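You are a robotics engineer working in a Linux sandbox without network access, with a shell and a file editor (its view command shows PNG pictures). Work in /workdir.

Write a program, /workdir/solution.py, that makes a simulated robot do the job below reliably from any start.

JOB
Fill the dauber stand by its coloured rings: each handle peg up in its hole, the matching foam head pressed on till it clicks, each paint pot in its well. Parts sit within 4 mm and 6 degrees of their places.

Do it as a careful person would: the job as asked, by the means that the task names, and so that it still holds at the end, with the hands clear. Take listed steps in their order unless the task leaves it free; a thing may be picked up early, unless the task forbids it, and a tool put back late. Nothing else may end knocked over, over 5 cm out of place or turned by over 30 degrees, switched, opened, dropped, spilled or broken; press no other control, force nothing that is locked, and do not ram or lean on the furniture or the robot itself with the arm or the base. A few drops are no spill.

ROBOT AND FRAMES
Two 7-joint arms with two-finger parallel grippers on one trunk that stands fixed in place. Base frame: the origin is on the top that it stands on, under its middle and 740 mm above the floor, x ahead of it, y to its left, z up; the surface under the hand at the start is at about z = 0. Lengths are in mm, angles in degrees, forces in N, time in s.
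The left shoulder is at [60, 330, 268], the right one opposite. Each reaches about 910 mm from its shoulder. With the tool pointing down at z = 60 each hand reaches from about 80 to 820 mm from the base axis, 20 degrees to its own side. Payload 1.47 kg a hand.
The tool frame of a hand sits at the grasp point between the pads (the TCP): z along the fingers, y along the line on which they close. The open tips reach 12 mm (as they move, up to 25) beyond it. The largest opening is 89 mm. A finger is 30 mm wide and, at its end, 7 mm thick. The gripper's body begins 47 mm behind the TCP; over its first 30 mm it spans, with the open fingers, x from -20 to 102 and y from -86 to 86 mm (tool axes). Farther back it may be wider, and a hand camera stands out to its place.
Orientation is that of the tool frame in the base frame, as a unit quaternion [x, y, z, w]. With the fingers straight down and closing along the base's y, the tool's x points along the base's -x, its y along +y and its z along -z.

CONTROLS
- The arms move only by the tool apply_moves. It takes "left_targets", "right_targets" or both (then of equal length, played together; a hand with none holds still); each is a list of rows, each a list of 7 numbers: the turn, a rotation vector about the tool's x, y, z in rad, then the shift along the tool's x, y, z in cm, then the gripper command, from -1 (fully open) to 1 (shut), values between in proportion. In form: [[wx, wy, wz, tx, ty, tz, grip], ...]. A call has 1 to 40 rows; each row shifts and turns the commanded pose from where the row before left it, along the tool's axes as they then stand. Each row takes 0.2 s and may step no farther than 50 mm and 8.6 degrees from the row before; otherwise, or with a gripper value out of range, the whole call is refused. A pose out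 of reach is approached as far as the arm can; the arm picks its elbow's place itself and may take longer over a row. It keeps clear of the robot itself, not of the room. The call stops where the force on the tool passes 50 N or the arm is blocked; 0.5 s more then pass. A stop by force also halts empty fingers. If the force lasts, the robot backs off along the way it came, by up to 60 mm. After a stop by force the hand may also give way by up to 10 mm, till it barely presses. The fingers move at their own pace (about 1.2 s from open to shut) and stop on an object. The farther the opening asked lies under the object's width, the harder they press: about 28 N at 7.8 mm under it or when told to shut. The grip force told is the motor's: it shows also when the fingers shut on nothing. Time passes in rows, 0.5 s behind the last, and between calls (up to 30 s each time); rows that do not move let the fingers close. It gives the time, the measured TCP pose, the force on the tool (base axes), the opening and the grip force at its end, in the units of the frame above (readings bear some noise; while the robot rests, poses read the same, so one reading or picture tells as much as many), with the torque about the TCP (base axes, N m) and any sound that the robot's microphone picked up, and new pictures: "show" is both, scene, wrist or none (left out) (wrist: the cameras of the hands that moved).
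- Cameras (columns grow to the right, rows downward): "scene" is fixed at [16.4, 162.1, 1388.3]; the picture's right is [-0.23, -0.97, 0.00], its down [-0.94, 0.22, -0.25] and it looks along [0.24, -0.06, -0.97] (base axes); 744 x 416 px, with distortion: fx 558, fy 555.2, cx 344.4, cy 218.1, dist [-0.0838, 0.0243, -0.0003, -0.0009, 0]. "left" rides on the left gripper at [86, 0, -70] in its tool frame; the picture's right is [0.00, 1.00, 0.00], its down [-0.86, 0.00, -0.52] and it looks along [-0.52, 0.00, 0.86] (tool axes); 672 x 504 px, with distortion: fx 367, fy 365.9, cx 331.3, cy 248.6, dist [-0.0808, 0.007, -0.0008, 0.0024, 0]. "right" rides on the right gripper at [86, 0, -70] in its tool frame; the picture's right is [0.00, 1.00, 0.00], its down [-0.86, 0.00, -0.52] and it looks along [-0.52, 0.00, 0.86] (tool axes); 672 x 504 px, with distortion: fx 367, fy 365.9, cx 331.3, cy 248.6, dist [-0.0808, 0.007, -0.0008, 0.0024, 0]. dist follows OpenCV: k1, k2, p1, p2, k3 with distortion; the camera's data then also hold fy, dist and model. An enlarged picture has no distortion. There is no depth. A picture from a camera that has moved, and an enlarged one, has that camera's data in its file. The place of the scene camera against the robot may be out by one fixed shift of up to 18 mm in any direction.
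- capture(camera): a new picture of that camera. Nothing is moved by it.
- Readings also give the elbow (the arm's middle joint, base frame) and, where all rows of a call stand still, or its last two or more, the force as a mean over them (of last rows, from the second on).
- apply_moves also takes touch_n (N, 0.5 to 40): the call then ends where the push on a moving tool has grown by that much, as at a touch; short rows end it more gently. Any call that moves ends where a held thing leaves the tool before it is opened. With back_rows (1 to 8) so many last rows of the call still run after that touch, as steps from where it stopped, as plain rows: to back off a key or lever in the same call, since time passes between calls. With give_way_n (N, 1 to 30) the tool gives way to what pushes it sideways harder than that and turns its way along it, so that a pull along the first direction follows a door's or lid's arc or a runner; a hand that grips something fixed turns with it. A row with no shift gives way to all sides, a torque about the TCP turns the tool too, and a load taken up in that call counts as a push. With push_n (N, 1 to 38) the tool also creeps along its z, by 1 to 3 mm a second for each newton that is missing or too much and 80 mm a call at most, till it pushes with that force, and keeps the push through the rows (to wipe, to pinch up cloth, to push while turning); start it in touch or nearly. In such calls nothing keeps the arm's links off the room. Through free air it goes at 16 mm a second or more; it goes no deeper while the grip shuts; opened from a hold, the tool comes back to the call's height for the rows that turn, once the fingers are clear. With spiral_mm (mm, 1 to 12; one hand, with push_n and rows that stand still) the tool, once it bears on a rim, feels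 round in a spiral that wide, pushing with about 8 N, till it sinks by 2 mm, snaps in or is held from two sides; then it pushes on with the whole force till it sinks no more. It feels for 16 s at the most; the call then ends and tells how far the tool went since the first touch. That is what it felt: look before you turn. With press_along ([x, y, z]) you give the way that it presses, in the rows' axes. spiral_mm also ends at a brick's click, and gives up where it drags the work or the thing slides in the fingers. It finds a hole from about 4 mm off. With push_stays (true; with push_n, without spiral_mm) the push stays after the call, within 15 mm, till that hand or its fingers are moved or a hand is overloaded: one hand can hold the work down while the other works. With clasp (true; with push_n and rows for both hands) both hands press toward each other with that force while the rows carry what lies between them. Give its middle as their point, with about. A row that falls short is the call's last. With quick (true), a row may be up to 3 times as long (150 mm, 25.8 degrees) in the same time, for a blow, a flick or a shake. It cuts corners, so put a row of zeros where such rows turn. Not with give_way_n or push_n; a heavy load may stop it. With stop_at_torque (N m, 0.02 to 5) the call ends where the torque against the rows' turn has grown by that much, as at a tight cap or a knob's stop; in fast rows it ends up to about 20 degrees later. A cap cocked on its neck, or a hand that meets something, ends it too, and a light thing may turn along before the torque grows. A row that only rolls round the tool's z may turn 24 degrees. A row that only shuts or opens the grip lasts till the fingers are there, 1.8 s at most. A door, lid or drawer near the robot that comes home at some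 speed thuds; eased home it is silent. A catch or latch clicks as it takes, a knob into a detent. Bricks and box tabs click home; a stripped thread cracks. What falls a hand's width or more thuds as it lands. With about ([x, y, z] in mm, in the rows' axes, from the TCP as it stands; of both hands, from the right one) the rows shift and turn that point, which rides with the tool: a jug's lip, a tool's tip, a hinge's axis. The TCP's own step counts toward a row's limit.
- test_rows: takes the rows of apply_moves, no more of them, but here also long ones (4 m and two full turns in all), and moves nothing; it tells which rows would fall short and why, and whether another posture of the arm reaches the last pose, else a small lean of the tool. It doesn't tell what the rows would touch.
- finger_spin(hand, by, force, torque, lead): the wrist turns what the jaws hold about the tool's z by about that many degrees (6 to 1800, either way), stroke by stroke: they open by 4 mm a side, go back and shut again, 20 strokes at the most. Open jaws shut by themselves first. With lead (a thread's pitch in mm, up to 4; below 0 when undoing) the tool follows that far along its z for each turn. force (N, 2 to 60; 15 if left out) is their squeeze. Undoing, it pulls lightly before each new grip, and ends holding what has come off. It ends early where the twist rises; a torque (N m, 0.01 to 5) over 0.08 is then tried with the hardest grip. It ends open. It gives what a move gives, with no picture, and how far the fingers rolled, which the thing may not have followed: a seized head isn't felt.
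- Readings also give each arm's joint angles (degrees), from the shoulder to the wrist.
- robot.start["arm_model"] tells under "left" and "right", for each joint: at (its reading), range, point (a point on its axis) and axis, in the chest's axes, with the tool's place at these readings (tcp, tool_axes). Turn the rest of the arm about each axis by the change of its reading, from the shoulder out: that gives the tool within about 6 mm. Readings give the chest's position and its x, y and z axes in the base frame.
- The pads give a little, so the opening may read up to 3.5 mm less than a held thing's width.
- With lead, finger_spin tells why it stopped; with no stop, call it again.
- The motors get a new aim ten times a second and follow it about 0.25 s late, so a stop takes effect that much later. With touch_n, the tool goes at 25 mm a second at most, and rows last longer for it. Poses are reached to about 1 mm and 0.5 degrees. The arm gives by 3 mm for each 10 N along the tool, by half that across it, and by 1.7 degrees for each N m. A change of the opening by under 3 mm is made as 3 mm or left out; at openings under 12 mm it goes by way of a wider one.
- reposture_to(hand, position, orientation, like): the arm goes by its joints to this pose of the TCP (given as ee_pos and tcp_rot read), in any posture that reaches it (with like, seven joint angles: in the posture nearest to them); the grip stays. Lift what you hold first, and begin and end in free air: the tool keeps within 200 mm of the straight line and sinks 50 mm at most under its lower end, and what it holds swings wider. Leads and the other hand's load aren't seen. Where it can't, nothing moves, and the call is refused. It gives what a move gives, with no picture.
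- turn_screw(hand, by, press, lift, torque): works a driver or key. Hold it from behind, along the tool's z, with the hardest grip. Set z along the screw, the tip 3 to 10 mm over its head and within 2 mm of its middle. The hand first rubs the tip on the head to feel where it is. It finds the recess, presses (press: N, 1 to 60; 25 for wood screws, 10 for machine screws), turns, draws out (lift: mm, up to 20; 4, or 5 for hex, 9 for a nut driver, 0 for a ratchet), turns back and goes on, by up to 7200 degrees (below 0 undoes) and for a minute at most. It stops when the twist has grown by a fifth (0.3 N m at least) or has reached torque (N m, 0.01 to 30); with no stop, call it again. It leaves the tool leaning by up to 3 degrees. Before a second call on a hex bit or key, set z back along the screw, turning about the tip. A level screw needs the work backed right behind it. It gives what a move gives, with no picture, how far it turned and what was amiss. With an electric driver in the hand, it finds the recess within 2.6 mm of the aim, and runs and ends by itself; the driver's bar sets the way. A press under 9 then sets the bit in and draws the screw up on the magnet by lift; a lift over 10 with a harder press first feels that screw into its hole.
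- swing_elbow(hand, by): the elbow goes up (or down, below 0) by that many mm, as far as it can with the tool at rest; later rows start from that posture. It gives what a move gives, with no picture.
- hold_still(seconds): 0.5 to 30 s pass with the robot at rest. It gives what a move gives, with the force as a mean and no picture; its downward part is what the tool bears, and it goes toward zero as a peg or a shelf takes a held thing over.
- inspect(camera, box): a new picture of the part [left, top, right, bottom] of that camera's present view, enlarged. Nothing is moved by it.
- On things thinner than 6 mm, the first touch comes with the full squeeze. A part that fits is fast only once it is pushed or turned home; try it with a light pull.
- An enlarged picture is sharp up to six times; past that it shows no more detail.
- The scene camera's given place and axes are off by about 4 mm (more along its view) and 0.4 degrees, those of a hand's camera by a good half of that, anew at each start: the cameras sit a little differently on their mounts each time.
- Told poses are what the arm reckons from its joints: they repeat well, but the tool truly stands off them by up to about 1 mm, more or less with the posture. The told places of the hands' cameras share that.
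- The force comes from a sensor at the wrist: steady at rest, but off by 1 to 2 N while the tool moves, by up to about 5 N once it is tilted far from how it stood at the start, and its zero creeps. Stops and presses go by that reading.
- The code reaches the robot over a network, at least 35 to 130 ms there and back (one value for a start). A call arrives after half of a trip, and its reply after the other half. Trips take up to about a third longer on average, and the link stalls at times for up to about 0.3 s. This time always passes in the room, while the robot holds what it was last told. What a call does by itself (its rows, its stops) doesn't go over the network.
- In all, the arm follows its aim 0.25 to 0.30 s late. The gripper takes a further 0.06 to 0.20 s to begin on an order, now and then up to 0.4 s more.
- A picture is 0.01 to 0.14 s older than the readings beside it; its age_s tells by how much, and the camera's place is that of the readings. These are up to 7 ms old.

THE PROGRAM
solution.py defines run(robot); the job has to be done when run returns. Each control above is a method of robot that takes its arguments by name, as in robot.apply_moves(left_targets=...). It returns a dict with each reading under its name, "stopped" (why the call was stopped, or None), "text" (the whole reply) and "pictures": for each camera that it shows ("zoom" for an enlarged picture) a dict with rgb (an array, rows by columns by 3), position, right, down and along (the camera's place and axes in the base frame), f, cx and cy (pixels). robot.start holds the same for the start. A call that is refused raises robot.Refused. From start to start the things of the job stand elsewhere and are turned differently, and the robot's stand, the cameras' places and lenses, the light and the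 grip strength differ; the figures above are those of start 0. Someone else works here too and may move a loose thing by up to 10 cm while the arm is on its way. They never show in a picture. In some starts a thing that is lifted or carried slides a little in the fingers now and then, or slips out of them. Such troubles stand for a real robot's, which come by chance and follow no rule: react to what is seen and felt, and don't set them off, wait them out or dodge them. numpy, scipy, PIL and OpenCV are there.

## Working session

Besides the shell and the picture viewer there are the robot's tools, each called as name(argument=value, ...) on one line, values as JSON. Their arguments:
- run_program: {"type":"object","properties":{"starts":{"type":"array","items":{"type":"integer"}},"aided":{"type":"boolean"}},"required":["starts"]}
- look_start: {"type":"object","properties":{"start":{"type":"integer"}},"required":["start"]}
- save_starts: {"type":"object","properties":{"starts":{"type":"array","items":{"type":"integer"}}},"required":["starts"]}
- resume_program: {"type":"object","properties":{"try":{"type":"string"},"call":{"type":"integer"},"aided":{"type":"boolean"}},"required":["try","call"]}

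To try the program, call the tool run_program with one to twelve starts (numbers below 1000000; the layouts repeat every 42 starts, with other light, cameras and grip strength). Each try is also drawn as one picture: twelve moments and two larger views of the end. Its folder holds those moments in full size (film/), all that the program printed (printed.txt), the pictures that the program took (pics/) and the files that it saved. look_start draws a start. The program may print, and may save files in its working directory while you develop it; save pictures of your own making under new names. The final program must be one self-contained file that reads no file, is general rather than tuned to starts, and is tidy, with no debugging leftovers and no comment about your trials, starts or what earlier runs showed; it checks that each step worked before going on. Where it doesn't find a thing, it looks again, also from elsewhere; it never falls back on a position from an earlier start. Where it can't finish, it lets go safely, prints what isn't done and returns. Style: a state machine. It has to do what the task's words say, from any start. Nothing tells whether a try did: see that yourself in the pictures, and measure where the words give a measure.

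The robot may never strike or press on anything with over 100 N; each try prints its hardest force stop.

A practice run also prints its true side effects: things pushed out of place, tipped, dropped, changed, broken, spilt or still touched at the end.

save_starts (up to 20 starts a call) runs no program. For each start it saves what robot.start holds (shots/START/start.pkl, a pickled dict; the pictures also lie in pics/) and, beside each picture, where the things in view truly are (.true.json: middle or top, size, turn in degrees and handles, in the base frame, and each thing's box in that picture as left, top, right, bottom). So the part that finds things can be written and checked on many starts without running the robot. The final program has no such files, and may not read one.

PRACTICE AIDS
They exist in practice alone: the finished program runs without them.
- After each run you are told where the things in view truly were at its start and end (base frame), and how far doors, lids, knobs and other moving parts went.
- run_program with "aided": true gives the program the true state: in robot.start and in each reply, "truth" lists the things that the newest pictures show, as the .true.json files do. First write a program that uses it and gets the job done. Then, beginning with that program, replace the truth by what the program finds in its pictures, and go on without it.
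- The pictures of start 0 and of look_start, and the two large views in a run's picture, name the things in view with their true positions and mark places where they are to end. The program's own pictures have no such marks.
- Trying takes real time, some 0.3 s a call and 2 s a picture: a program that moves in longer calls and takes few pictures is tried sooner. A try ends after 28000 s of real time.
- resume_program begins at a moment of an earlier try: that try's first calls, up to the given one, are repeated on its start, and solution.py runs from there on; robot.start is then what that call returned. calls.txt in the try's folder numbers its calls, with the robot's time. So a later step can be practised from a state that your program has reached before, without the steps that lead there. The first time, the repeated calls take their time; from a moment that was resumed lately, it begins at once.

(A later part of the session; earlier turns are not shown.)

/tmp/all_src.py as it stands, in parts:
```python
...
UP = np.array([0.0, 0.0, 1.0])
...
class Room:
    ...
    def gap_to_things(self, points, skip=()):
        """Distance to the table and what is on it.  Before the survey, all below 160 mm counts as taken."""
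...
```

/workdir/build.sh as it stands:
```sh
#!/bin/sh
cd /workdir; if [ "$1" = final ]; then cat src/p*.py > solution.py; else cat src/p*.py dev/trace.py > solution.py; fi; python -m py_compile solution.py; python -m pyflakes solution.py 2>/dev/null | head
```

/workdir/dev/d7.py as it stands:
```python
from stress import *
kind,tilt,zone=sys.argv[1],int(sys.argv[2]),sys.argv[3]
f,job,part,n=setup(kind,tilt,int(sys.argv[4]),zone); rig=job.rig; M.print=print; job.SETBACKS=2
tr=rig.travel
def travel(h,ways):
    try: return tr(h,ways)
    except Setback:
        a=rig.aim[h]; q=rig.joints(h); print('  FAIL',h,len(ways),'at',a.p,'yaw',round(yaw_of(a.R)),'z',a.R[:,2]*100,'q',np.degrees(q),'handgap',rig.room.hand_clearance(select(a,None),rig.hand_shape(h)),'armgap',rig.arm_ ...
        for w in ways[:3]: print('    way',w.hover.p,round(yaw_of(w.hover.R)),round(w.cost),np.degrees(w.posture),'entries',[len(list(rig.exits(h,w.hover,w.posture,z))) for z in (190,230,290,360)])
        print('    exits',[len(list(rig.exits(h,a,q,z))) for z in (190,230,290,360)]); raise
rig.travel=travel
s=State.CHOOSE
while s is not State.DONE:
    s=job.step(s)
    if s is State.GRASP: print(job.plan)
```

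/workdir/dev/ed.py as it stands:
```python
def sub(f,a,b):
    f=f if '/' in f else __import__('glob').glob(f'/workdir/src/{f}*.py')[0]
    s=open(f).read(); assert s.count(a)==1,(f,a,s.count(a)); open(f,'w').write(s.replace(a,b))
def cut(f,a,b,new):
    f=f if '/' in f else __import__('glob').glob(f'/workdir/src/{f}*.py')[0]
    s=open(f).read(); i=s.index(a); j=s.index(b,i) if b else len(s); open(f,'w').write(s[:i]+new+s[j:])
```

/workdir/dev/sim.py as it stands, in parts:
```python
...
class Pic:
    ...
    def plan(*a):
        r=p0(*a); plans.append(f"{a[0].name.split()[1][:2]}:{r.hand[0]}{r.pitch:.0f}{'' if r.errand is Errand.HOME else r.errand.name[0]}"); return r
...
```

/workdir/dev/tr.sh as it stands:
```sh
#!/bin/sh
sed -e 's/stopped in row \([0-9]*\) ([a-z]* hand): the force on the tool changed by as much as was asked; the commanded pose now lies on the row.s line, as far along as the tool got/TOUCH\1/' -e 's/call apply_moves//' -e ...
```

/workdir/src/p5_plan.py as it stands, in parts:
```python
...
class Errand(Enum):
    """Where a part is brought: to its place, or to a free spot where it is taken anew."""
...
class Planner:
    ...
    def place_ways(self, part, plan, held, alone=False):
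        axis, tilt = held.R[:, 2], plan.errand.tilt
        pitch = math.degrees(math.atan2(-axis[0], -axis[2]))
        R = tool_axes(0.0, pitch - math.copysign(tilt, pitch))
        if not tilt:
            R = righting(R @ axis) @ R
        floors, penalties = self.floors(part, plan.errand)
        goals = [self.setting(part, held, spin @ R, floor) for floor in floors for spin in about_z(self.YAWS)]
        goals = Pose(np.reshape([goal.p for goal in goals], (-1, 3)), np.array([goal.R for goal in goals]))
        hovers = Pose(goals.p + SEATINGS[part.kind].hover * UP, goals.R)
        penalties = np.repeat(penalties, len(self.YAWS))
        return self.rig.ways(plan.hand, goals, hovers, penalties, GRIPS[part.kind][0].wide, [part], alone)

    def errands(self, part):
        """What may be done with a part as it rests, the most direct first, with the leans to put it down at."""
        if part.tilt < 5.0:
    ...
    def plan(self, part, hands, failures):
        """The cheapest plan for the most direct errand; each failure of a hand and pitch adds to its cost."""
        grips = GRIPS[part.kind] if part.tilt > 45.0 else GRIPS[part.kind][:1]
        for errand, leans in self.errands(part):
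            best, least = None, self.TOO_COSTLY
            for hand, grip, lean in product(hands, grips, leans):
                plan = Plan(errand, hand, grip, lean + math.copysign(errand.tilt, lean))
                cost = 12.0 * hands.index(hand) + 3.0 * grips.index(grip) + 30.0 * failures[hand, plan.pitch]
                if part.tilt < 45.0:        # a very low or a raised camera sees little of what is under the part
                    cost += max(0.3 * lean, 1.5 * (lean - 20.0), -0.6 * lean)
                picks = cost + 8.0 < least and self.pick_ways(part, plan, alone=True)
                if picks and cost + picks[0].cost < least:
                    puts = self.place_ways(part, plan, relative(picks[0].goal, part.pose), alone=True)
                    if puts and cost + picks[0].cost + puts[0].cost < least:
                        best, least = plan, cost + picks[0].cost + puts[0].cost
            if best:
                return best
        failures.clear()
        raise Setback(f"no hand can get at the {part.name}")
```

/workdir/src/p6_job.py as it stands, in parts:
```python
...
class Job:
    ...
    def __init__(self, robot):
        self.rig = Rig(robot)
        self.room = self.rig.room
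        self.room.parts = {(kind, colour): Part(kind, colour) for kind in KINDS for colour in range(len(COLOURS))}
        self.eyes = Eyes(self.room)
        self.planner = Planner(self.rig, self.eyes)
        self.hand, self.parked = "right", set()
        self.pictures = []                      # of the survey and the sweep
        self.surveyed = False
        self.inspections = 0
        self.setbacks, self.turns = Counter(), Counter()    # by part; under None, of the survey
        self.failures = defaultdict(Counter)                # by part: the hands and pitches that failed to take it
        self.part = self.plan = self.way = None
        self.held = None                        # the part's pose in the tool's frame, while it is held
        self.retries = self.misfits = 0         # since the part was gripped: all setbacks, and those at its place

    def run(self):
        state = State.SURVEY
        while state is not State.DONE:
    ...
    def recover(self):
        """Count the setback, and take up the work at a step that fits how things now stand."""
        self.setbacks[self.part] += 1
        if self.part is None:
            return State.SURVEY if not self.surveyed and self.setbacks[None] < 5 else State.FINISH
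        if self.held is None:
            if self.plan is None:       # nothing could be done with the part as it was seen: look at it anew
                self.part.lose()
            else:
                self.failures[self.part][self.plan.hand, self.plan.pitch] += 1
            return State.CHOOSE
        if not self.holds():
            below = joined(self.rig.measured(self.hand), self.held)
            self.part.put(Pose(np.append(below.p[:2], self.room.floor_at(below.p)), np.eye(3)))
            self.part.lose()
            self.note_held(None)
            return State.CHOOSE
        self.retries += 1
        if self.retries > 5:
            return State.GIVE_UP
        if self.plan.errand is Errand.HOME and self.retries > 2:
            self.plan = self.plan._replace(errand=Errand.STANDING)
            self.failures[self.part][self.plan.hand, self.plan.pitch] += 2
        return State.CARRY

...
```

```bash
cd /workdir/dev && export OMP_NUM_THREADS=1 && time python stress.py head 88 30 path;  python stress.py head 167 24 near; python stress.py head 88 24 near
```

```text
BAD k0 L21 [ 419. -265.   29.] ax [-67.  74.   3.] stand [ 101. -245.] gap 32 t 186 r89L r89L r89L r89L r89L r89L r89L r89L r89L r89L r89L r89L r89L r89L {}
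BAD k8 L13 [ 230. -243.   29.] ax [-100.    2.    3.] stand [ -88. -173.] gap 32 t 193 l89L l89L l89L l89L l89L l89L l89L l89L l89L l89L l89L l89L l89L l89L {}
BAD k9 L30 [ 355. -268.   29.] ax [98. 21.  3.] stand [  37. -198.] gap 32 t 0  {'approach: no hand': 4}
BAD k14 L0 [ 248. -114.   29.] ax [-19.  98.   3.] stand [ -70. -194.] gap 24 t 0  {'approach: no hand': 4}
BAD k17 L4 [ 371. -207.   29.] ax [-22.  97.   3.] stand [  53. -187.] gap 23 t 0  {'approach: no hand': 4}
BAD k22 L31 [ 239. -231.   29.] ax [ 46. -89.   3.] stand [ -29. -261.] gap 32 t 0  {'approach: no hand': 4}
head 88 path 24 of 30 [('-62S 0 ', 6), (' ', 4), ('-55S 0 ', 3), ('89L 89L 89L 89L 89L 89L 89L 89L 89L 89L 89L 89L 89L 89L ', 2), ('107L -62S 0 ', 2), ('-45S 12 ', 1), ('-62S 18 ', 1), ('-151L -124L -55S 12 ', 1)]
BAD k0 L32 [ 48. 154.  22.] ax [-16.  16. -97.] stand [-270.  174.] gap 31 t 5 l113L l107L l124L l-134L {'approach: no way ': 4}
OK  k9 L25 [ 92. 221.  22.] ax [ 22.  -2. -97.] stand [-176.  291.] gap 31 t 63 l113L l-134L r-55S r0 {'approach: no way ': 1}
OK  k14 L31 [ 57. 146.  22.] ax [-16.  15. -97.] stand [-211.  116.] gap 31 t 65 l107L l113L l124L l-62S l0 {'approach: no way ': 2}
OK  k17 L12 [134. 189.  22.] ax [-17.  14. -97.] stand [-184.  209.] gap 31 t 81 l113L l124L l89L l-62S l0 {'approach: no way ': 1}
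head 167 near 23 of 24 [('-134L -62S 0 ', 6), ('-134L -55S 0 ', 2), ('107L -62S 0 ', 2), ('134L -62S 0 ', 2), ('113L 107L 124L -134L ', 1), ('134L -45S 0 ', 1), ('192U 124L -62S 0 ', 1), ('124L 35S 0 ', 1)]
BAD k1 L18 [ 94. -12.  20.] ax [53. 85.  3.] stand [-224.  -92.] gap 32 t 0  {'approach: no hand': 4}
BAD k4 L9 [74. 24. 20.] ax [-39.  92.   3.] stand [-244.  -56.] gap 32 t 0  {'approach: no hand': 4}
BAD k8 L13 [ 33. 230.  20.] ax [ 45. -89.   3.] stand [-285.  300.] gap 32 t 0  {'approach: no hand': 4}
BAD k11 L24 [143.  22.  20.] ax [ 30. -95.   3.] stand [-175. -158.] gap 32 t 0  {'approach: no hand': 4}
BAD k12 L14 [ 75. -13.  20.] ax [-68.  73.   3.] stand [-243. -193.] gap 30 t 0  {'approach: no hand': 4}
BAD k15 L26 [107.  45.  20.] ax [ 16. -99.   3.] stand [-211.   65.] gap 32 t 0  {'approach: no hand': 4}
BAD k19 L15 [38. 78. 20.] ax [-31.  95.   3.] stand [-280. -102.] gap 32 t 0  {'approach: no hand': 4}
BAD k20 L27 [155. -95.  20.] ax [-81.  59.   3.] stand [-163.   25.] gap 32 t 189 r89L r89L r89L r89L r89L r89L r89L r89L r89L r89L r89L r89L r89L r89L {}
OK  k23 L29 [ 27. 189.  20.] ax [ 84. -54.   3.] stand [-241.  209.] gap 32 t 47 l35S l45S l-45S l0 {'approach: no way ': 2}
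head 88 near 16 of 24 [(' ', 7), ('-62S 0 ', 2), ('-55S 0 ', 2), ('35S 0 ', 1), ('124L -55S 0 ', 1), ('-62S 12 ', 1), ('89L -62S 12 ', 1), ('113L -62S 0 ', 1)]
real	2m49.229s
user	5m28.473s
sys	0m3.247s
```

```bash
cd /workdir/dev && export OMP_NUM_THREADS=1; sed -i 's/    if s is State.GRASP: print(job.plan)/    if s is State.GRASP: print(job.plan.errand.name,job.plan.hand,job.plan.pitch,part.middle,part.axis*100,"stand",job.room.stand.xy)/; s/job.SETBACKS=2/job.SETBACKS=2; job.TURNS=4/' d7.py; python d7.py head 88 path 0 & python d7.py head 88 path 8; wait; python d7.py head 88 near 20; python d7.py head 167 near 0
```

```text
LYING right 89.0 [ 419. -265.   29.] [-67.  74.   3.] stand [318. -20.]
LYING right 89.0 [485. -80.  29.] [-87. -50.   2.] stand [318. -20.]
LYING right 89.0 [485. -80.  29.] [-87. -50.   2.] stand [318. -20.]
LYING right 89.0 [485. -80.  29.] [-87. -50.   2.] stand [318. -20.]
LYING left 89.0 [ 230. -243.   29.] [-100.    2.    3.] stand [318. -70.]
LYING left 89.0 [485. -25.  29.] [-71.  71.   2.] stand [318. -70.]
LYING left 89.0 [485. -25.  29.] [-71.  71.   2.] stand [318. -70.]
LYING left 89.0 [485. -25.  29.] [-71.  71.   2.] stand [318. -70.]
LYING right 89.0 [155. -95.  20.] [-81.  59.   3.] stand [ 318. -120.]
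LYING right 89.0 [ 485. -110.   29.] [-87. -50.   2.] stand [ 318. -120.]
LYING right 89.0 [ 485. -110.   29.] [-87. -50.   2.] stand [ 318. -120.]
LYING right 89.0 [ 485. -110.   29.] [-87. -50.   2.] stand [ 318. -120.]
  FAIL left 6 at [330. 375. 320.] yaw -135 z [  -0.   -0. -100.] q [-36. -43.  18. 136.  12.  86.  21.] handgap [78.] armgap [110.] open 56.0
    way [-20. 166.  72.] 165 34 [-147.    4.  -59.  156.  -29.   73.  156.] entries [1, 1, 2, 2]
    way [-23. 146.  75.] -180 37 [132.  10.  12. 145. -27.  81. 158.] entries [1, 1, 1, 1]
    way [-21. 166.  78.] 165 37 [136.   1.  18. 156. -31.  76. 158.] entries [1, 1, 1, 1]
    exits [6, 6, 6, 6]
approach: no way for the left hand
  FAIL left 4 at [330. 375. 320.] yaw -135 z [  -0.   -0. -100.] q [-36. -43.  18. 136.  12.  86.  21.] handgap [78.] armgap [110.] open 56.0
    way [-24. 168.  65.] 165 37 [-161.   13.  -41.  152.  -25.   73.  156.] entries [1, 1, 1, 2]
    way [-16. 188.  65.] 150 38 [-156.    2.  -35.  162.  -34.   73.  165.] entries [1, 1, 1, 1]
    way [-26. 168.  70.] 165 39 [-161.   12.  -41.  152.  -25.   75.  156.] entries [1, 1, 1, 2]
    exits [6, 6, 6, 6]
approach: no way for the left hand
```

```bash
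cd /workdir && cat > /tmp/e1.py <<'E'
from ed import *
sub('p5','''        penalties = np.repeat(penalties, len(self.YAWS))
''','''        penalties = np.repeat(penalties, len(self.YAWS))
        if plan.errand is Errand.LYING:     # the next grasp comes in over the part's top end
            approaches = goals.p + 90.0 * goals.R @ axis + 60.0 * UP
            penalties += 0.6 * np.maximum(0.0, 80.0 - self.room.gap_to_things(approaches, [part]))
''')
sub('p5','''"""The cheapest plan for the most direct errand; each failure of a hand and pitch adds to its cost."""''',
'''"""The cheapest plan for the most direct errand; each failure of an errand, or a hand and pitch, adds to its cost."""''')
sub('p5','''                cost = 12.0 * hands.index(hand) + 3.0 * grips.index(grip) + 30.0 * failures[hand, plan.pitch]
''','''                cost = (12.0 * hands.index(hand) + 3.0 * grips.index(grip)
                        + 30.0 * failures[hand, plan.pitch] + 15.0 * failures[errand])
''')
sub('p6','''                self.failures[self.part][self.plan.hand, self.plan.pitch] += 1
''','''                self.failures[self.part].update([self.plan.errand, (self.plan.hand, self.plan.pitch)])
''')
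sub('p6','''        self.retries = self.misfits = 0
        rig.must''','''        self.retries = self.misfits = 0
        for errand in Errand:
            del self.failures[part][errand]
        rig.must''')
sub('p6','# by part: the hands and pitches that failed to take it','# by part: the errands, hands and pitches that failed')
E
PYTHONPATH=dev python /tmp/e1.py && ./build.sh && cd dev && export OMP_NUM_THREADS=1; python d7.py head 88 path 0 & python d7.py head 88 path 8; wait; python d7.py head 88 near 20; time python sim.py 10 22 28 39 6 17 30 34 | cut -c1-250
```

```text
LYING right 89.0 [ 419. -265.   29.] [-67.  74.   3.] stand [318. -20.]
STANDING right 45.0 [485. -80.  29.] [-26.  97.   2.] stand [318. -20.]
HOME right 0.0 [520. -80.  30.] [  0.   0. 100.] stand [318. -20.]
LYING left 89.0 [ 230. -243.   29.] [-100.    2.    3.] stand [318. -70.]
STANDING left -62.0 [485. -25.  29.] [-26. -97.   2.] stand [318. -70.]
HOME left 0.0 [485. -25.  30.] [  0.   0. 100.] stand [318. -70.]
LYING right 89.0 [155. -95.  20.] [-81.  59.   3.] stand [ 318. -120.]
STANDING right -62.0 [ 485. -110.   29.] [26. 97.  2.] stand [ 318. -120.]
HOME right 0.0 [ 485. -110.   30.] [  0.   0. 100.] stand [ 318. -120.]
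10 t 423 rep 3 cpu 24 l12 l0 l0 l12 l12 r0 r12 r0 r-134L r-55S r0 r24 r24 r24 r24 l24 l24
22 t 452 rep 3 cpu 27 l12 l0 l0 l12 l12 r0 r-134L r-62S r0 r0 r18 r24 r24 r24 r-62S r24 l24 l18
28 t 436 rep 1 cpu 22 l12 l0 l0 l12 l12 r0 r12 r124L r-62S r0 r0 r18 r24 r24 r24 l24 l24
39 t 431 rep 4 cpu 22 l12 l0 l0 l12 l12 r0 l18 r0 r12 r-144L r-55S r18 r18 r24 r24 l24 l24
6 t 446 rep 1 cpu 25 l12 l0 l0 l12 l12 r0 r18 r0 r24 r-62S r24 r18 r24 r24 l18 l89L l-62S l24
17 t 435 rep 5 cpu 24 l12 l12 l0 l18 l18 r0 r18 r0 r12 r-62S r0 r18 r24 r0S l18 l24 r18
      1x [] a view is left out: no way for the left hand
30 t 434 rep 0 cpu 20 l0 l0 l0 l12 l12 r113L r-55S r0 r0 r18 r0 r18 r24 r18 r24 l24 l24
34 t 438 rep 0 cpu 17 l12 l0 l0 l12 l12 r0 r24 r0 l12 r-124L r-62S r0 r24 r24 r24 l24 l24
real	1m31.715s
user	2m57.583s
sys	0m3.673s
```

run_program(starts=[52,55,43,48,59,64], aided=true)

```text
start 52: the program ran to its end; ended at 667 s after 434 calls; force stops 0; side effects: none; picture: runs/021_start52/film.png
truly, at the start (base frame, mm): white dauber handle middle [337.0, 198.0, 57.0], turned -90.0 degrees; white paint pot middle [337.0, -390.0, 32.0], turned -90.0 degrees; pink dauber handle middle [255.0, 198.0, 57.0], turned -90.0 degrees; pink paint pot middle [441.0, 180.0, 32.0], turned 116.0 degrees; purple dauber handle middle [337.0, 274.0, 57.0], turned -90.0 degrees; purple paint pot middle [471.0, -145.0, 32.0], turned 96.0 degrees; red dauber handle middle [255.0, 350.0, 57.0], turned -90.0 degrees; red paint pot middle [374.0, 366.0, 32.0], turned 48.0 degrees; green dauber handle middle [255.0, 274.0, 57.0], turned -90.0 degrees; green paint pot middle [489.0, -244.0, 32.0], turned -95.0 degrees; white foam head middle [233.0, -386.0, 30.0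], turned -137.0 degrees; pink foam head middle [393.0, -307.0, 30.0], turned -26.0 degrees; purple foam head middle [274.0, -300.0, 30.0], turned -120.0 degrees; red foam head middle [131.0, -213.0, 21.0], turned 126.0 degrees; green foam head middle [395.0, -228.0, 30.0], turned -61.0 degrees; dauber stand middle [318.0, -20.0, 29.0], turned -90.0 degrees
truly, at the end (base frame, mm): white dauber handle middle [347.0, 108.0, 65.0], turned -106.0 degrees; white paint pot middle [292.0, 109.0, 38.0], turned 0.0 degrees; pink dauber handle middle [347.0, 44.0, 65.0], turned -165.0 degrees; pink paint pot middle [292.0, 44.0, 38.0], turned -154.0 degrees; purple dauber handle middle [347.0, -20.0, 65.0], turned 179.0 degrees; purple paint pot middle [292.0, -20.0, 38.0], turned 171.0 degrees; red dauber handle middle [347.0, -84.0, 65.0], turned -89.0 degrees; red paint pot middle [292.0, -84.0, 38.0], turned -42.0 degrees; green dauber handle middle [347.0, -148.0, 65.0], turned 121.0 degrees; green paint pot middle [292.0, -147.0, 38.0], turned -50.0 degrees; white foam head middle [347.0, 108.0, 124.0], turned 28.0 degrees; pink foam head middle [347.0, 44.0, 124.0], turned 34.0 degrees; purple foam head middle [347.0, -20.0, 124.0], turned -31.0 degrees; red foam head middle [347.0, -84.0, 124.0], turned 117.0 degrees; green foam head middle [347.0, -148.0, 124.0], turned -47.0 degrees; lilac t-shirt middle [165.0, -736.0, 32.0], its own corners (two of the hem, then the upper outer ends) [[119.0, -733.0, 2.0], [165.0, -750.0, 1.0], [214.0, -814.0, 1.0], [155.0, -629.0, 4.0]], the middle of its top edge [216.0, -710.0, 2.0], 21% lying open
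carry: no way for the right hand
carry: no way for the right hand
carry: no way for the right hand
carry: no way for the right hand
carry: no way for the right hand
carry: no way for the right hand
The stand is filled.

start 55: the program ran to its end; ended at 578 s after 376 calls; force stops 0; side effects: none; picture: runs/021_start55/film.png
truly, at the start (base frame, mm): white dauber handle middle [337.0, 148.0, 57.0], turned -90.0 degrees; white paint pot middle [362.0, -523.0, 17.0], turned -178.0 degrees; pink dauber handle middle [255.0, 148.0, 57.0], turned -90.0 degrees; pink paint pot middle [495.0, 133.0, 32.0], turned -111.0 degrees; purple dauber handle middle [337.0, 224.0, 57.0], turned -90.0 degrees; purple paint pot middle [409.0, -233.0, 32.0], turned 61.0 degrees; red dauber handle middle [255.0, 300.0, 57.0], turned -90.0 degrees; red paint pot middle [389.0, 287.0, 32.0], turned 38.0 degrees; green dauber handle middle [255.0, 224.0, 57.0], turned -90.0 degrees; green paint pot middle [472.0, -316.0, 32.0], turned 26.0 degrees; white foam head middle [242.0, -474.0, 30.0], turned -160.0 degrees; pink foam head middle [347.0, -405.0, 30.0], turned 12.0 degrees; purple foam head middle [209.0, -347.0, 30.0], turned 172.0 degrees; red foam head middle [255.0, -288.0, 30.0], turned -90.0 degrees; green foam head middle [337.0, -288.0, 30.0], turned -90.0 degrees; dauber stand middle [318.0, -70.0, 29.0], turned -90.0 degrees
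truly, at the end (base frame, mm): white dauber handle middle [347.0, 58.0, 65.0], turned -90.0 degrees; white paint pot middle [292.0, 58.0, 38.0], turned -36.0 degrees; pink dauber handle middle [347.0, -6.0, 65.0], turned -160.0 degrees; pink paint pot middle [292.0, -6.0, 38.0], turned -170.0 degrees; purple dauber handle middle [347.0, -70.0, 65.0], turned -103.0 degrees; purple paint pot middle [292.0, -70.0, 38.0], turned -134.0 degrees; red dauber handle middle [347.0, -134.0, 65.0], turned -74.0 degrees; red paint pot middle [292.0, -134.0, 38.0], turned -52.0 degrees; green dauber handle middle [347.0, -198.0, 65.0], turned -59.0 degrees; green paint pot middle [292.0, -198.0, 38.0], turned 116.0 degrees; white foam head middle [347.0, 58.0, 124.0], turned -43.0 degrees; pink foam head middle [347.0, -6.0, 124.0], turned 100.0 degrees; purple foam head middle [347.0, -70.0, 124.0], turned -98.0 degrees; red foam head middle [347.0, -134.0, 124.0], turned -46.0 degrees; green foam head middle [347.0, -198.0, 125.0], turned -89.0 degrees; lilac t-shirt middle [165.0, -786.0, 32.0], its own corners (two of the hem, then the upper outer ends) [[119.0, -783.0, 2.0], [164.0, -800.0, 1.0], [214.0, -864.0, 1.0], [155.0, -679.0, 4.0]], the middle of its top edge [216.0, -760.0, 2.0], 21% lying open
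The stand is filled.

start 43: the program ran to its end; ended at 715 s after 508 calls; force stops 0; side effects: none; picture: runs/021_start43/film.png
truly, at the start (base frame, mm): white dauber handle middle [337.0, 398.0, 57.0], turned -90.0 degrees; white paint pot middle [331.0, -270.0, 17.0], turned -2.0 degrees; pink dauber handle middle [255.0, 398.0, 57.0], turned -90.0 degrees; pink paint pot middle [465.0, 336.0, 32.0], turned 169.0 degrees; purple dauber handle middle [337.0, 474.0, 57.0], turned -90.0 degrees; purple paint pot middle [449.0, -21.0, 32.0], turned 117.0 degrees; red dauber handle middle [255.0, 550.0, 57.0], turned -90.0 degrees; red paint pot middle [360.0, 550.0, 32.0], turned -94.0 degrees; green dauber handle middle [255.0, 474.0, 57.0], turned -90.0 degrees; green paint pot middle [431.0, -142.0, 32.0], turned 154.0 degrees; white foam head middle [126.0, -177.0, 21.0], turned -167.0 degrees; pink foam head middle [337.0, -114.0, 30.0], turned -90.0 degrees; purple foam head middle [99.0, 21.0, 21.0], turned -30.0 degrees; red foam head middle [106.0, 116.0, 21.0], turned -119.0 degrees; green foam head middle [337.0, -38.0, 30.0], turned -90.0 degrees; dauber stand middle [318.0, 180.0, 29.0], turned -90.0 degrees
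truly, at the end (base frame, mm): white paint pot middle [292.0, 308.0, 38.0], turned -15.0 degrees; pink dauber handle middle [347.0, 244.0, 65.0], turned -90.0 degrees; pink paint pot middle [292.0, 244.0, 38.0], turned 94.0 degrees; purple dauber handle middle [347.0, 180.0, 65.0], turned -105.0 degrees; purple paint pot middle [292.0, 180.0, 38.0], turned -169.0 degrees; red dauber handle middle [347.0, 116.0, 65.0], turned 180.0 degrees; red paint pot middle [292.0, 116.0, 38.0], turned -64.0 degrees; green dauber handle middle [347.0, 52.0, 65.0], turned 165.0 degrees; green paint pot middle [292.0, 52.0, 38.0], turned -161.0 degrees; white foam head middle [347.0, 308.0, 124.0], turned -47.0 degrees; pink foam head middle [347.0, 244.0, 124.0], turned -15.0 degrees; purple foam head middle [347.0, 180.0, 124.0], turned -30.0 degrees; red foam head middle [347.0, 116.0, 124.0], turned -119.0 degrees; green foam head middle [347.0, 52.0, 124.0], turned -60.0 degrees; lilac t-shirt middle [165.0, -536.0, 32.0], its own corners (two of the hem, then the upper outer ends) [[119.0, -533.0, 2.0], [164.0, -550.0, 1.0], [214.0, -614.0, 1.0], [155.0, -429.0, 4.0]], the middle of its top edge [216.0, -510.0, 2.0], 21% lying open; printing block middle [50.0, -720.0, 14.0], turned 98.0 degrees
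the white head is not where it was seen
the white head is not where it was seen
carry: the right arm was stopped on its way: out of reach
The stand is filled.

start 48: the program ran to its end; ended at 661 s after 422 calls; force stops 0; side effects: none; picture: runs/021_start48/film.png
truly, at the start (base frame, mm): white dauber handle middle [337.0, 198.0, 57.0], turned -90.0 degrees; white paint pot middle [357.0, -425.0, 32.0], turned -121.0 degrees; pink dauber handle middle [255.0, 198.0, 57.0], turned -90.0 degrees; pink paint pot middle [423.0, 180.0, 32.0], turned 11.0 degrees; purple dauber handle middle [337.0, 274.0, 57.0], turned -90.0 degrees; purple paint pot middle [427.0, -178.0, 32.0], turned -16.0 degrees; red dauber handle middle [255.0, 350.0, 57.0], turned -90.0 degrees; red paint pot middle [332.0, 432.0, 17.0], turned -2.0 degrees; green dauber handle middle [255.0, 274.0, 57.0], turned -90.0 degrees; green paint pot middle [393.0, -339.0, 32.0], turned 167.0 degrees; white foam head middle [213.0, -465.0, 20.0], turned -172.0 degrees; pink foam head middle [330.0, -329.0, 30.0], turned 27.0 degrees; purple foam head middle [210.0, -322.0, 30.0], turned -45.0 degrees; red foam head middle [240.0, -228.0, 30.0], turned 35.0 degrees; green foam head middle [337.0, -238.0, 30.0], turned -90.0 degrees; dauber stand middle [318.0, -20.0, 29.0], turned -90.0 degrees
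truly, at the end (base frame, mm): white paint pot middle [292.0, 108.0, 38.0], turned -31.0 degrees; pink dauber handle middle [347.0, 44.0, 65.0], turned -165.0 degrees; pink paint pot middle [292.0, 44.0, 38.0], turned 116.0 degrees; purple dauber handle middle [347.0, -20.0, 65.0], turned 180.0 degrees; purple paint pot middle [292.0, -19.0, 38.0], turned 104.0 degrees; red dauber handle middle [347.0, -84.0, 65.0], turned -89.0 degrees; red paint pot middle [293.0, -83.0, 38.0], turned 163.0 degrees; green dauber handle middle [347.0, -148.0, 65.0], turned 120.0 degrees; green paint pot middle [292.0, -148.0, 38.0], turned -117.0 degrees; white foam head middle [347.0, 108.0, 124.0], turned -7.0 degrees; pink foam head middle [347.0, 44.0, 124.0], turned 87.0 degrees; purple foam head middle [347.0, -20.0, 124.0], turned 60.0 degrees; red foam head middle [347.0, -84.0, 124.0], turned 95.0 degrees; green foam head middle [347.0, -148.0, 124.0], turned -74.0 degrees; lilac t-shirt middle [165.0, -736.0, 32.0], its own corners (two of the hem, then the upper outer ends) [[119.0, -733.0, 2.0], [165.0, -750.0, 1.0], [214.0, -814.0, 1.0], [155.0, -629.0, 4.0]], the middle of its top edge [216.0, -710.0, 2.0], 21% lying open
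approach: no way for the left hand
The stand is filled.

start 59: the program ran to its end; ended at 661 s after 463 calls; force stops 0; side effects: none; picture: runs/021_start59/film.png
truly, at the start (base frame, mm): white dauber handle middle [337.0, 98.0, 57.0], turned -90.0 degrees; white paint pot middle [370.0, -525.0, 32.0], turned 24.0 degrees; pink dauber handle middle [255.0, 98.0, 57.0], turned -90.0 degrees; pink paint pot middle [430.0, 35.0, 32.0], turned -141.0 degrees; purple dauber handle middle [337.0, 174.0, 57.0], turned -90.0 degrees; purple paint pot middle [418.0, -301.0, 32.0], turned -44.0 degrees; red dauber handle middle [255.0, 250.0, 57.0], turned -90.0 degrees; red paint pot middle [350.0, 248.0, 32.0], turned -23.0 degrees; green dauber handle middle [255.0, 174.0, 57.0], turned -90.0 degrees; green paint pot middle [507.0, -406.0, 32.0], turned -25.0 degrees; white foam head middle [227.0, -641.0, 20.0], turned 174.0 degrees; pink foam head middle [359.0, -426.0, 30.0], turned 51.0 degrees; purple foam head middle [266.0, -425.0, 30.0], turned -72.0 degrees; red foam head middle [255.0, -338.0, 30.0], turned -90.0 degrees; green foam head middle [337.0, -338.0, 30.0], turned -90.0 degrees; dauber stand middle [318.0, -120.0, 29.0], turned -90.0 degrees
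truly, at the end (base frame, mm): white dauber handle middle [346.0, 8.0, 65.0], turned -105.0 degrees; white paint pot middle [291.0, 8.0, 38.0], turned 172.0 degrees; pink dauber handle middle [346.0, -56.0, 65.0], turned -104.0 degrees; pink paint pot middle [292.0, -55.0, 38.0], turned -36.0 degrees; purple dauber handle middle [346.0, -120.0, 65.0], turned -135.0 degrees; purple paint pot middle [292.0, -119.0, 38.0], turned 76.0 degrees; red dauber handle middle [347.0, -184.0, 65.0], turned -45.0 degrees; red paint pot middle [292.0, -184.0, 38.0], turned -155.0 degrees; green dauber handle middle [347.0, -247.0, 65.0], turned -30.0 degrees; green paint pot middle [292.0, -248.0, 38.0], turned 50.0 degrees; white foam head middle [346.0, 8.0, 124.0], turned 105.0 degrees; pink foam head middle [346.0, -56.0, 124.0], turned 81.0 degrees; purple foam head middle [346.0, -120.0, 124.0], turned 16.0 degrees; red foam head middle [347.0, -184.0, 124.0], turned -29.0 degrees; green foam head middle [347.0, -247.0, 124.0], turned -90.0 degrees; lilac t-shirt middle [165.0, -836.0, 32.0], its own corners (two of the hem, then the upper outer ends) [[119.0, -833.0, 2.0], [165.0, -850.0, 1.0], [214.0, -914.0, 1.0], [155.0, -729.0, 4.0]], the middle of its top edge [216.0, -810.0, 2.0], 21% lying open
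a view is left out: no way for the left hand
insert: the white pot did not go home; it stopped 18 mm above its place
The stand is filled.

start 64: the program ran to its end; ended at 612 s after 394 calls; force stops 0; side effects: none; picture: runs/021_start64/film.png
truly, at the start (base frame, mm): white dauber handle middle [337.0, 198.0, 57.0], turned -90.0 degrees; white paint pot middle [357.0, -472.0, 17.0], turned 2.0 degrees; pink dauber handle middle [255.0, 198.0, 57.0], turned -90.0 degrees; pink paint pot middle [468.0, 130.0, 32.0], turned -12.0 degrees; purple dauber handle middle [337.0, 274.0, 57.0], turned -90.0 degrees; purple paint pot middle [449.0, -199.0, 32.0], turned -162.0 degrees; red dauber handle middle [255.0, 350.0, 57.0], turned -90.0 degrees; red paint pot middle [366.0, 337.0, 32.0], turned -110.0 degrees; green dauber handle middle [255.0, 274.0, 57.0], turned -90.0 degrees; green paint pot middle [482.0, -287.0, 32.0], turned 31.0 degrees; white foam head middle [267.0, -351.0, 30.0], turned -10.0 degrees; pink foam head middle [337.0, -314.0, 30.0], turned -90.0 degrees; purple foam head middle [207.0, -333.0, 30.0], turned -7.0 degrees; red foam head middle [125.0, -191.0, 21.0], turned -159.0 degrees; green foam head middle [359.0, -239.0, 30.0], turned -46.0 degrees; dauber stand middle [318.0, -20.0, 29.0], turned -90.0 degrees
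truly, at the end (base frame, mm): white paint pot middle [292.0, 108.0, 38.0], turned -39.0 degrees; pink dauber handle middle [347.0, 44.0, 65.0], turned -75.0 degrees; pink paint pot middle [292.0, 44.0, 38.0], turned 78.0 degrees; purple dauber handle middle [347.0, -20.0, 65.0], turned -180.0 degrees; purple paint pot middle [292.0, -19.0, 38.0], turned -72.0 degrees; red dauber handle middle [347.0, -84.0, 65.0], turned -90.0 degrees; red paint pot middle [293.0, -84.0, 38.0], turned 175.0 degrees; green paint pot middle [293.0, -147.0, 38.0], turned 91.0 degrees; white foam head middle [347.0, 108.0, 124.0], turned 125.0 degrees; pink foam head middle [347.0, 44.0, 124.0], turned -45.0 degrees; purple foam head middle [347.0, -20.0, 124.0], turned 113.0 degrees; red foam head middle [347.0, -84.0, 124.0], turned 32.0 degrees; green foam head middle [347.0, -148.0, 124.0], turned -31.0 degrees; lilac t-shirt middle [165.0, -736.0, 32.0], its own corners (two of the hem, then the upper outer ends) [[119.0, -733.0, 2.0], [165.0, -750.0, 1.0], [214.0, -814.0, 1.0], [155.0, -629.0, 4.0]], the middle of its top edge [216.0, -710.0, 2.0], 21% lying open
The stand is filled.
```

```bash
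cd /workdir; echo == 52; grep -n -B12 -A40 "carry: no way" runs/021_start52/trace.txt | cut -d- -f2- | dev/tr.sh | cut -c1-200 | grep -v -e RECOVER -e SETBACK | head -60; echo == 59;  grep -B42 -A16 "did not go home" runs/021_start59/trace.txt | dev/tr.sh | cut -c1-200
```

```text
== 52
 {'touch_n': 16.0} t 277.7 stopped: TOUCH11 ['heard: snap'] z [348.6 46.1 138. ] w 40.3 F [0.4, -0.4, 1.9]
 pic 36 right [347.3, 45.2, 192.1] w 55.7 yaw -60 lean 0 track 1.6 0.10
 at_home pink head 0.87 share 1.00 [346. 43.9 124.1] tilt 0.3 ERR [-0. -0.1 0.1] /1
APPROACH red head t 281.1
 plan right pitch 134.0 LYING at 25.0
 call reposture_to {'hand': 'right'} t 287.4 stopped: None [] z [ 163.9 -150.8 230.1] w 55.7 F [1.1, -0.2, 0.0]
 pic 37 right [175.2, -159.7, 77.7] w 55.7 yaw 42 lean -54 track 0.7 0.08
 examine True 0.88 head v3 [ 130.8 -212.1 23.6] tilt 165.8 ERR [-0.2 0.9 2.6] /167
168: >> carry: no way for the right hand
172: >> carry: no way for the right hand
176: >> carry: no way for the right hand
180: >> carry: no way for the right hand
184: >> carry: no way for the right hand
188: >> carry: no way for the right hand
GIVE_UP red head t 297.7
 {'touch_n': 4.0} t 301.1 stopped: TOUCH2 [] z [ 174.1 -157.5 39.8] w 29.3 F [1.3, -0.2, 1.6]
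APPROACH purple head t 303.8
 plan right pitch 18.0 HOME at 25.0
 pic 38 right [294.7, -286.9, 109.1] w 55.9 yaw -150 lean 18 track 1.0 0.60
 examine True 0.83 head v3 [ 274.1 -298.7 29.9] tilt 0.1 ERR [ 0.1 1.3 -0.1] /0
 seen red head 0.88 v0 [ 168.6 -166.8 23.5] tilt 165.6 ERR [4.6 5.2 2.5] /167
 pic 39 right [345.7, -16.4, 175.8] w 28.8 yaw -60 lean 18 track 1.6 0.26
 in_hand 0.74 foot [ 7.8 -0.4 35.3] was [ 8. -0. 35.7] axis [-17.5 -0.1] was [-17.9 0. ] [347.1 -19.6 161.1] tilt 0.6 ERR [-0.9 0.4 -0.9] /0
 track_stand True [317.04, -19.08] -0.08
 at_home purple handle 0.52 share 0.67 [345.8 -18.9 65. ] tilt 0.5 ERR [-1.2 1.1 -0. ] /0
 sink_to [-0. -0.6 -0.3] t 330.8
 {'touch_n': 16.0} t 333.3 stopped: TOUCH10 ['heard: snap'] z [345.7 -14.6 137.1] w 40.1 F [0.7, 0.0, 1.6]
 pic 40 right [344.2, -16.0, 190.5] w 55.7 yaw -60 lean 18 track 2.1 0.44
 at_home purple head 0.87 share 1.00 [346.4 -19.7 123.9] tilt 0.3 ERR [-0.6 0.3 -0.1] /0
APPROACH white head t 336.7
 plan right pitch 24.0 HOME at 25.0
 pic 41 right [261.2, -400.8, 106.8] w 55.7 yaw 150 lean 24 track 0.9 0.27
 examine True 0.53 head v3 [ 233.5 -385.2 30.1] tilt 0.2 ERR [0.5 0.8 0.1] /0
 pic 42 right [342.5, 112.0, 173.7] w 29.3 yaw -45 lean 24 track 1.0 0.31
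 in_hand 0.63 foot [11. -0.3 33.8] was [10.6 0. 33.7] axis [-23.7 0. ] was [-23.1 -0. ] [345.1 109.2 159.6] tilt 0.7 ERR [ 0.1 -0.8 -1.4] /0
 track_stand True [316.91, -19.46] 0.00
 at_home white handle 0.65 share 0.68 [345.6 108.6 65. ] tilt 0.4 ERR [-1.4 0.6 -0. ] /0
 sink_to [ 0.3 -0.4 0.4] t 361.2
 {'touch_n': 16.0} t 364.1 stopped: TOUCH11 ['heard: snap'] z [342.3 112.5 135.8] w 40.3 F [1.2, 0.2, 3.2]
 pic 43 right [342.8, 112.0, 189.6] w 55.7 yaw -45 lean 24 track 0.7 0.50
== 59
 pic 62 left [289.2, -184.1, 90.8] w 33.6 yaw 0 lean 24 track 0.8 0.37
 in_hand 0.71 foot [15.5 0.1 43.1] was [14.3 -0. 41.7] axis [-22.9 0.1] was [-23.3 0. ] [ 292.3 -184. 67.7] tilt 0.5 ERR [0.3 0. 0.7] /0
 track_stand True [318.28, -119.7] 0.25
 sink_to [ 0.2 -0.4 0.4] t 546.0
 {'touch_n': 5.0} t 548.1 stopped: TOUCH7 [] z [ 289.6 -184.3 61.2] w 33.6 F [-0.3, 0.6, 0.4]
 pic 63 left [290.0, -183.9, 114.9] w 49.6 yaw 0 lean 24 track 0.6 0.11
 at_home red pot 0.82 share 0.83 [ 292.3 -184.1 37.9] tilt 0.1 ERR [ 0.3 -0.1 -0.1] /0
APPROACH white pot t 551.4
 plan right pitch 24.0 HOME at 35.0
 call reposture_to {'hand': 'left'} t 557.1 stopped: None [] z [329.2 275.6 320.3] w 88.8 F [0.1, 0.4, 0.0]
 pic 64 right [398.7, -508.6, 118.1] w 49.6 yaw -150 lean 24 track 1.2 0.16
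 examine True 0.76 pot v3 [ 370. -525.2 31.4] tilt 0.2 ERR [ 0. -0.2 -0.6] /0
 pic 65 right [286.9, 7.6, 91.7] w 33.2 yaw -0 lean 24 track 0.9 0.14
 in_hand 0.30 foot [20.5 -0.2 55.3] was [13.8 -0. 42.3] axis [-24.2 0.1] was [-23.1 0. ] [290.9 7.4 55.4] tilt 1.2 ERR [ 0.9 -0.6 3.4] /4
 track_stand True [317.49, -119.55] -0.05
 sink_to [0.8 0.2 2.2] t 581.5
 {'touch_n': 5.0} t 582.6 stopped: TOUCH2 [] z [287.2 8.7 77.3] w 33.2 F [0.5, 0.4, 1.3]
 sink_to [0.3 0.1 2.1] t 585.6
 {'touch_n': 5.0} t 586.7 stopped: TOUCH3 [] z [288.4 8.9 77.4] w 33.2 F [0.4, -1.0, 1.3]
 sink_to [-0.1 -0.8 1.7] t 589.4
 {'touch_n': 5.0} t 590.5 stopped: TOUCH2 [] z [287.1 8.8 77.1] w 33.2 F [1.6, -2.1, 2.4]
 sink_to [0.8 0.1 1.5] t 593.2
 {'touch_n': 5.0} t 594.2 stopped: TOUCH2 [] z [287. 9. 76.8] w 33.2 F [2.8, -2.1, 1.9]
 sink_to [-0. 0.7 1.6] t 597.0
 {'touch_n': 5.0} t 598.0 stopped: TOUCH2 [] z [286.1 8.5 77. ] w 33.2 F [3.1, -0.6, 1.9]
 sink_to [0.1 0.5 1.6] t 600.9
 {'touch_n': 5.0} t 602.1 stopped: TOUCH3 [] z [287.2 7.7 76.9] w 33.2 F [0.8, 0.9, 1.4]
 sink_to [-0.4 0.1 1.6] t 604.8
 {'touch_n': 5.0} t 605.9 stopped: TOUCH2 [] z [287.6 7.7 76.9] w 33.2 F [-0.4, 0.6, 1.5]
 sink_to [-0.7 0. 2.2] t 608.7
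 {'touch_n': 5.0} t 609.8 stopped: TOUCH3 [] z [288.9 8.6 77.5] w 33.2 F [-2.5, 0.3, 2.6]
 sink_to [1.7 0.2 1.8] t 612.5
 {'touch_n': 5.0} t 613.6 stopped: TOUCH2 [] z [286.2 8.6 77.1] w 33.2 F [3.5, 0.2, 1.3]
 >> insert: the white pot did not go home; it stopped 18 mm above its place
 !! SETBACK
RECOVER white pot t 614.4
 pic 66 right [286.3, 8.4, 90.9] w 33.2 yaw 0 lean 23 track 1.0 0.84
 in_hand 0.76 foot [21.5 -0.2 58.2] was [13.8 -0. 42.3] axis [-24.5 0.1] was [-23.1 0. ] [290.3 8.4 51.4] tilt 2.1 ERR [0.3 0.4 0.4] /1
 track_stand True [317.14, -119.46] 0.01
 pic 67 right [285.3, 8.8, 108.9] w 33.2 yaw 0 lean 25 track 0.5 0.26
 in_hand 0.88 foot [21.2 -0.1 58.5] was [21.5 -0.2 58.2] axis [-23.4 0.1] was [-24.5 0.1] [290.6 8.8 69.4] tilt 1.1 ERR [-0.4 -0.2 0.4] /1
 track_stand True [317.22, -119.23] 0.00
 sink_to [-0.1 -0.4 -0.4] t 621.0
 {'touch_n': 5.0} t 622.4 stopped: TOUCH4 [] z [286.9 8. 86. ] w 33.2 F [0.8, 0.8, 0.0]
 sink_to [-0.4 0.3 -0.6] t 625.3
 {'touch_n': 5.0} t 626.8 stopped: TOUCH4 [] z [287.8 9.7 87.4] w 33.2 F [0.6, 0.2, 0.5]
 sink_to [-0.1 -0.1 0.4] t 629.7
```

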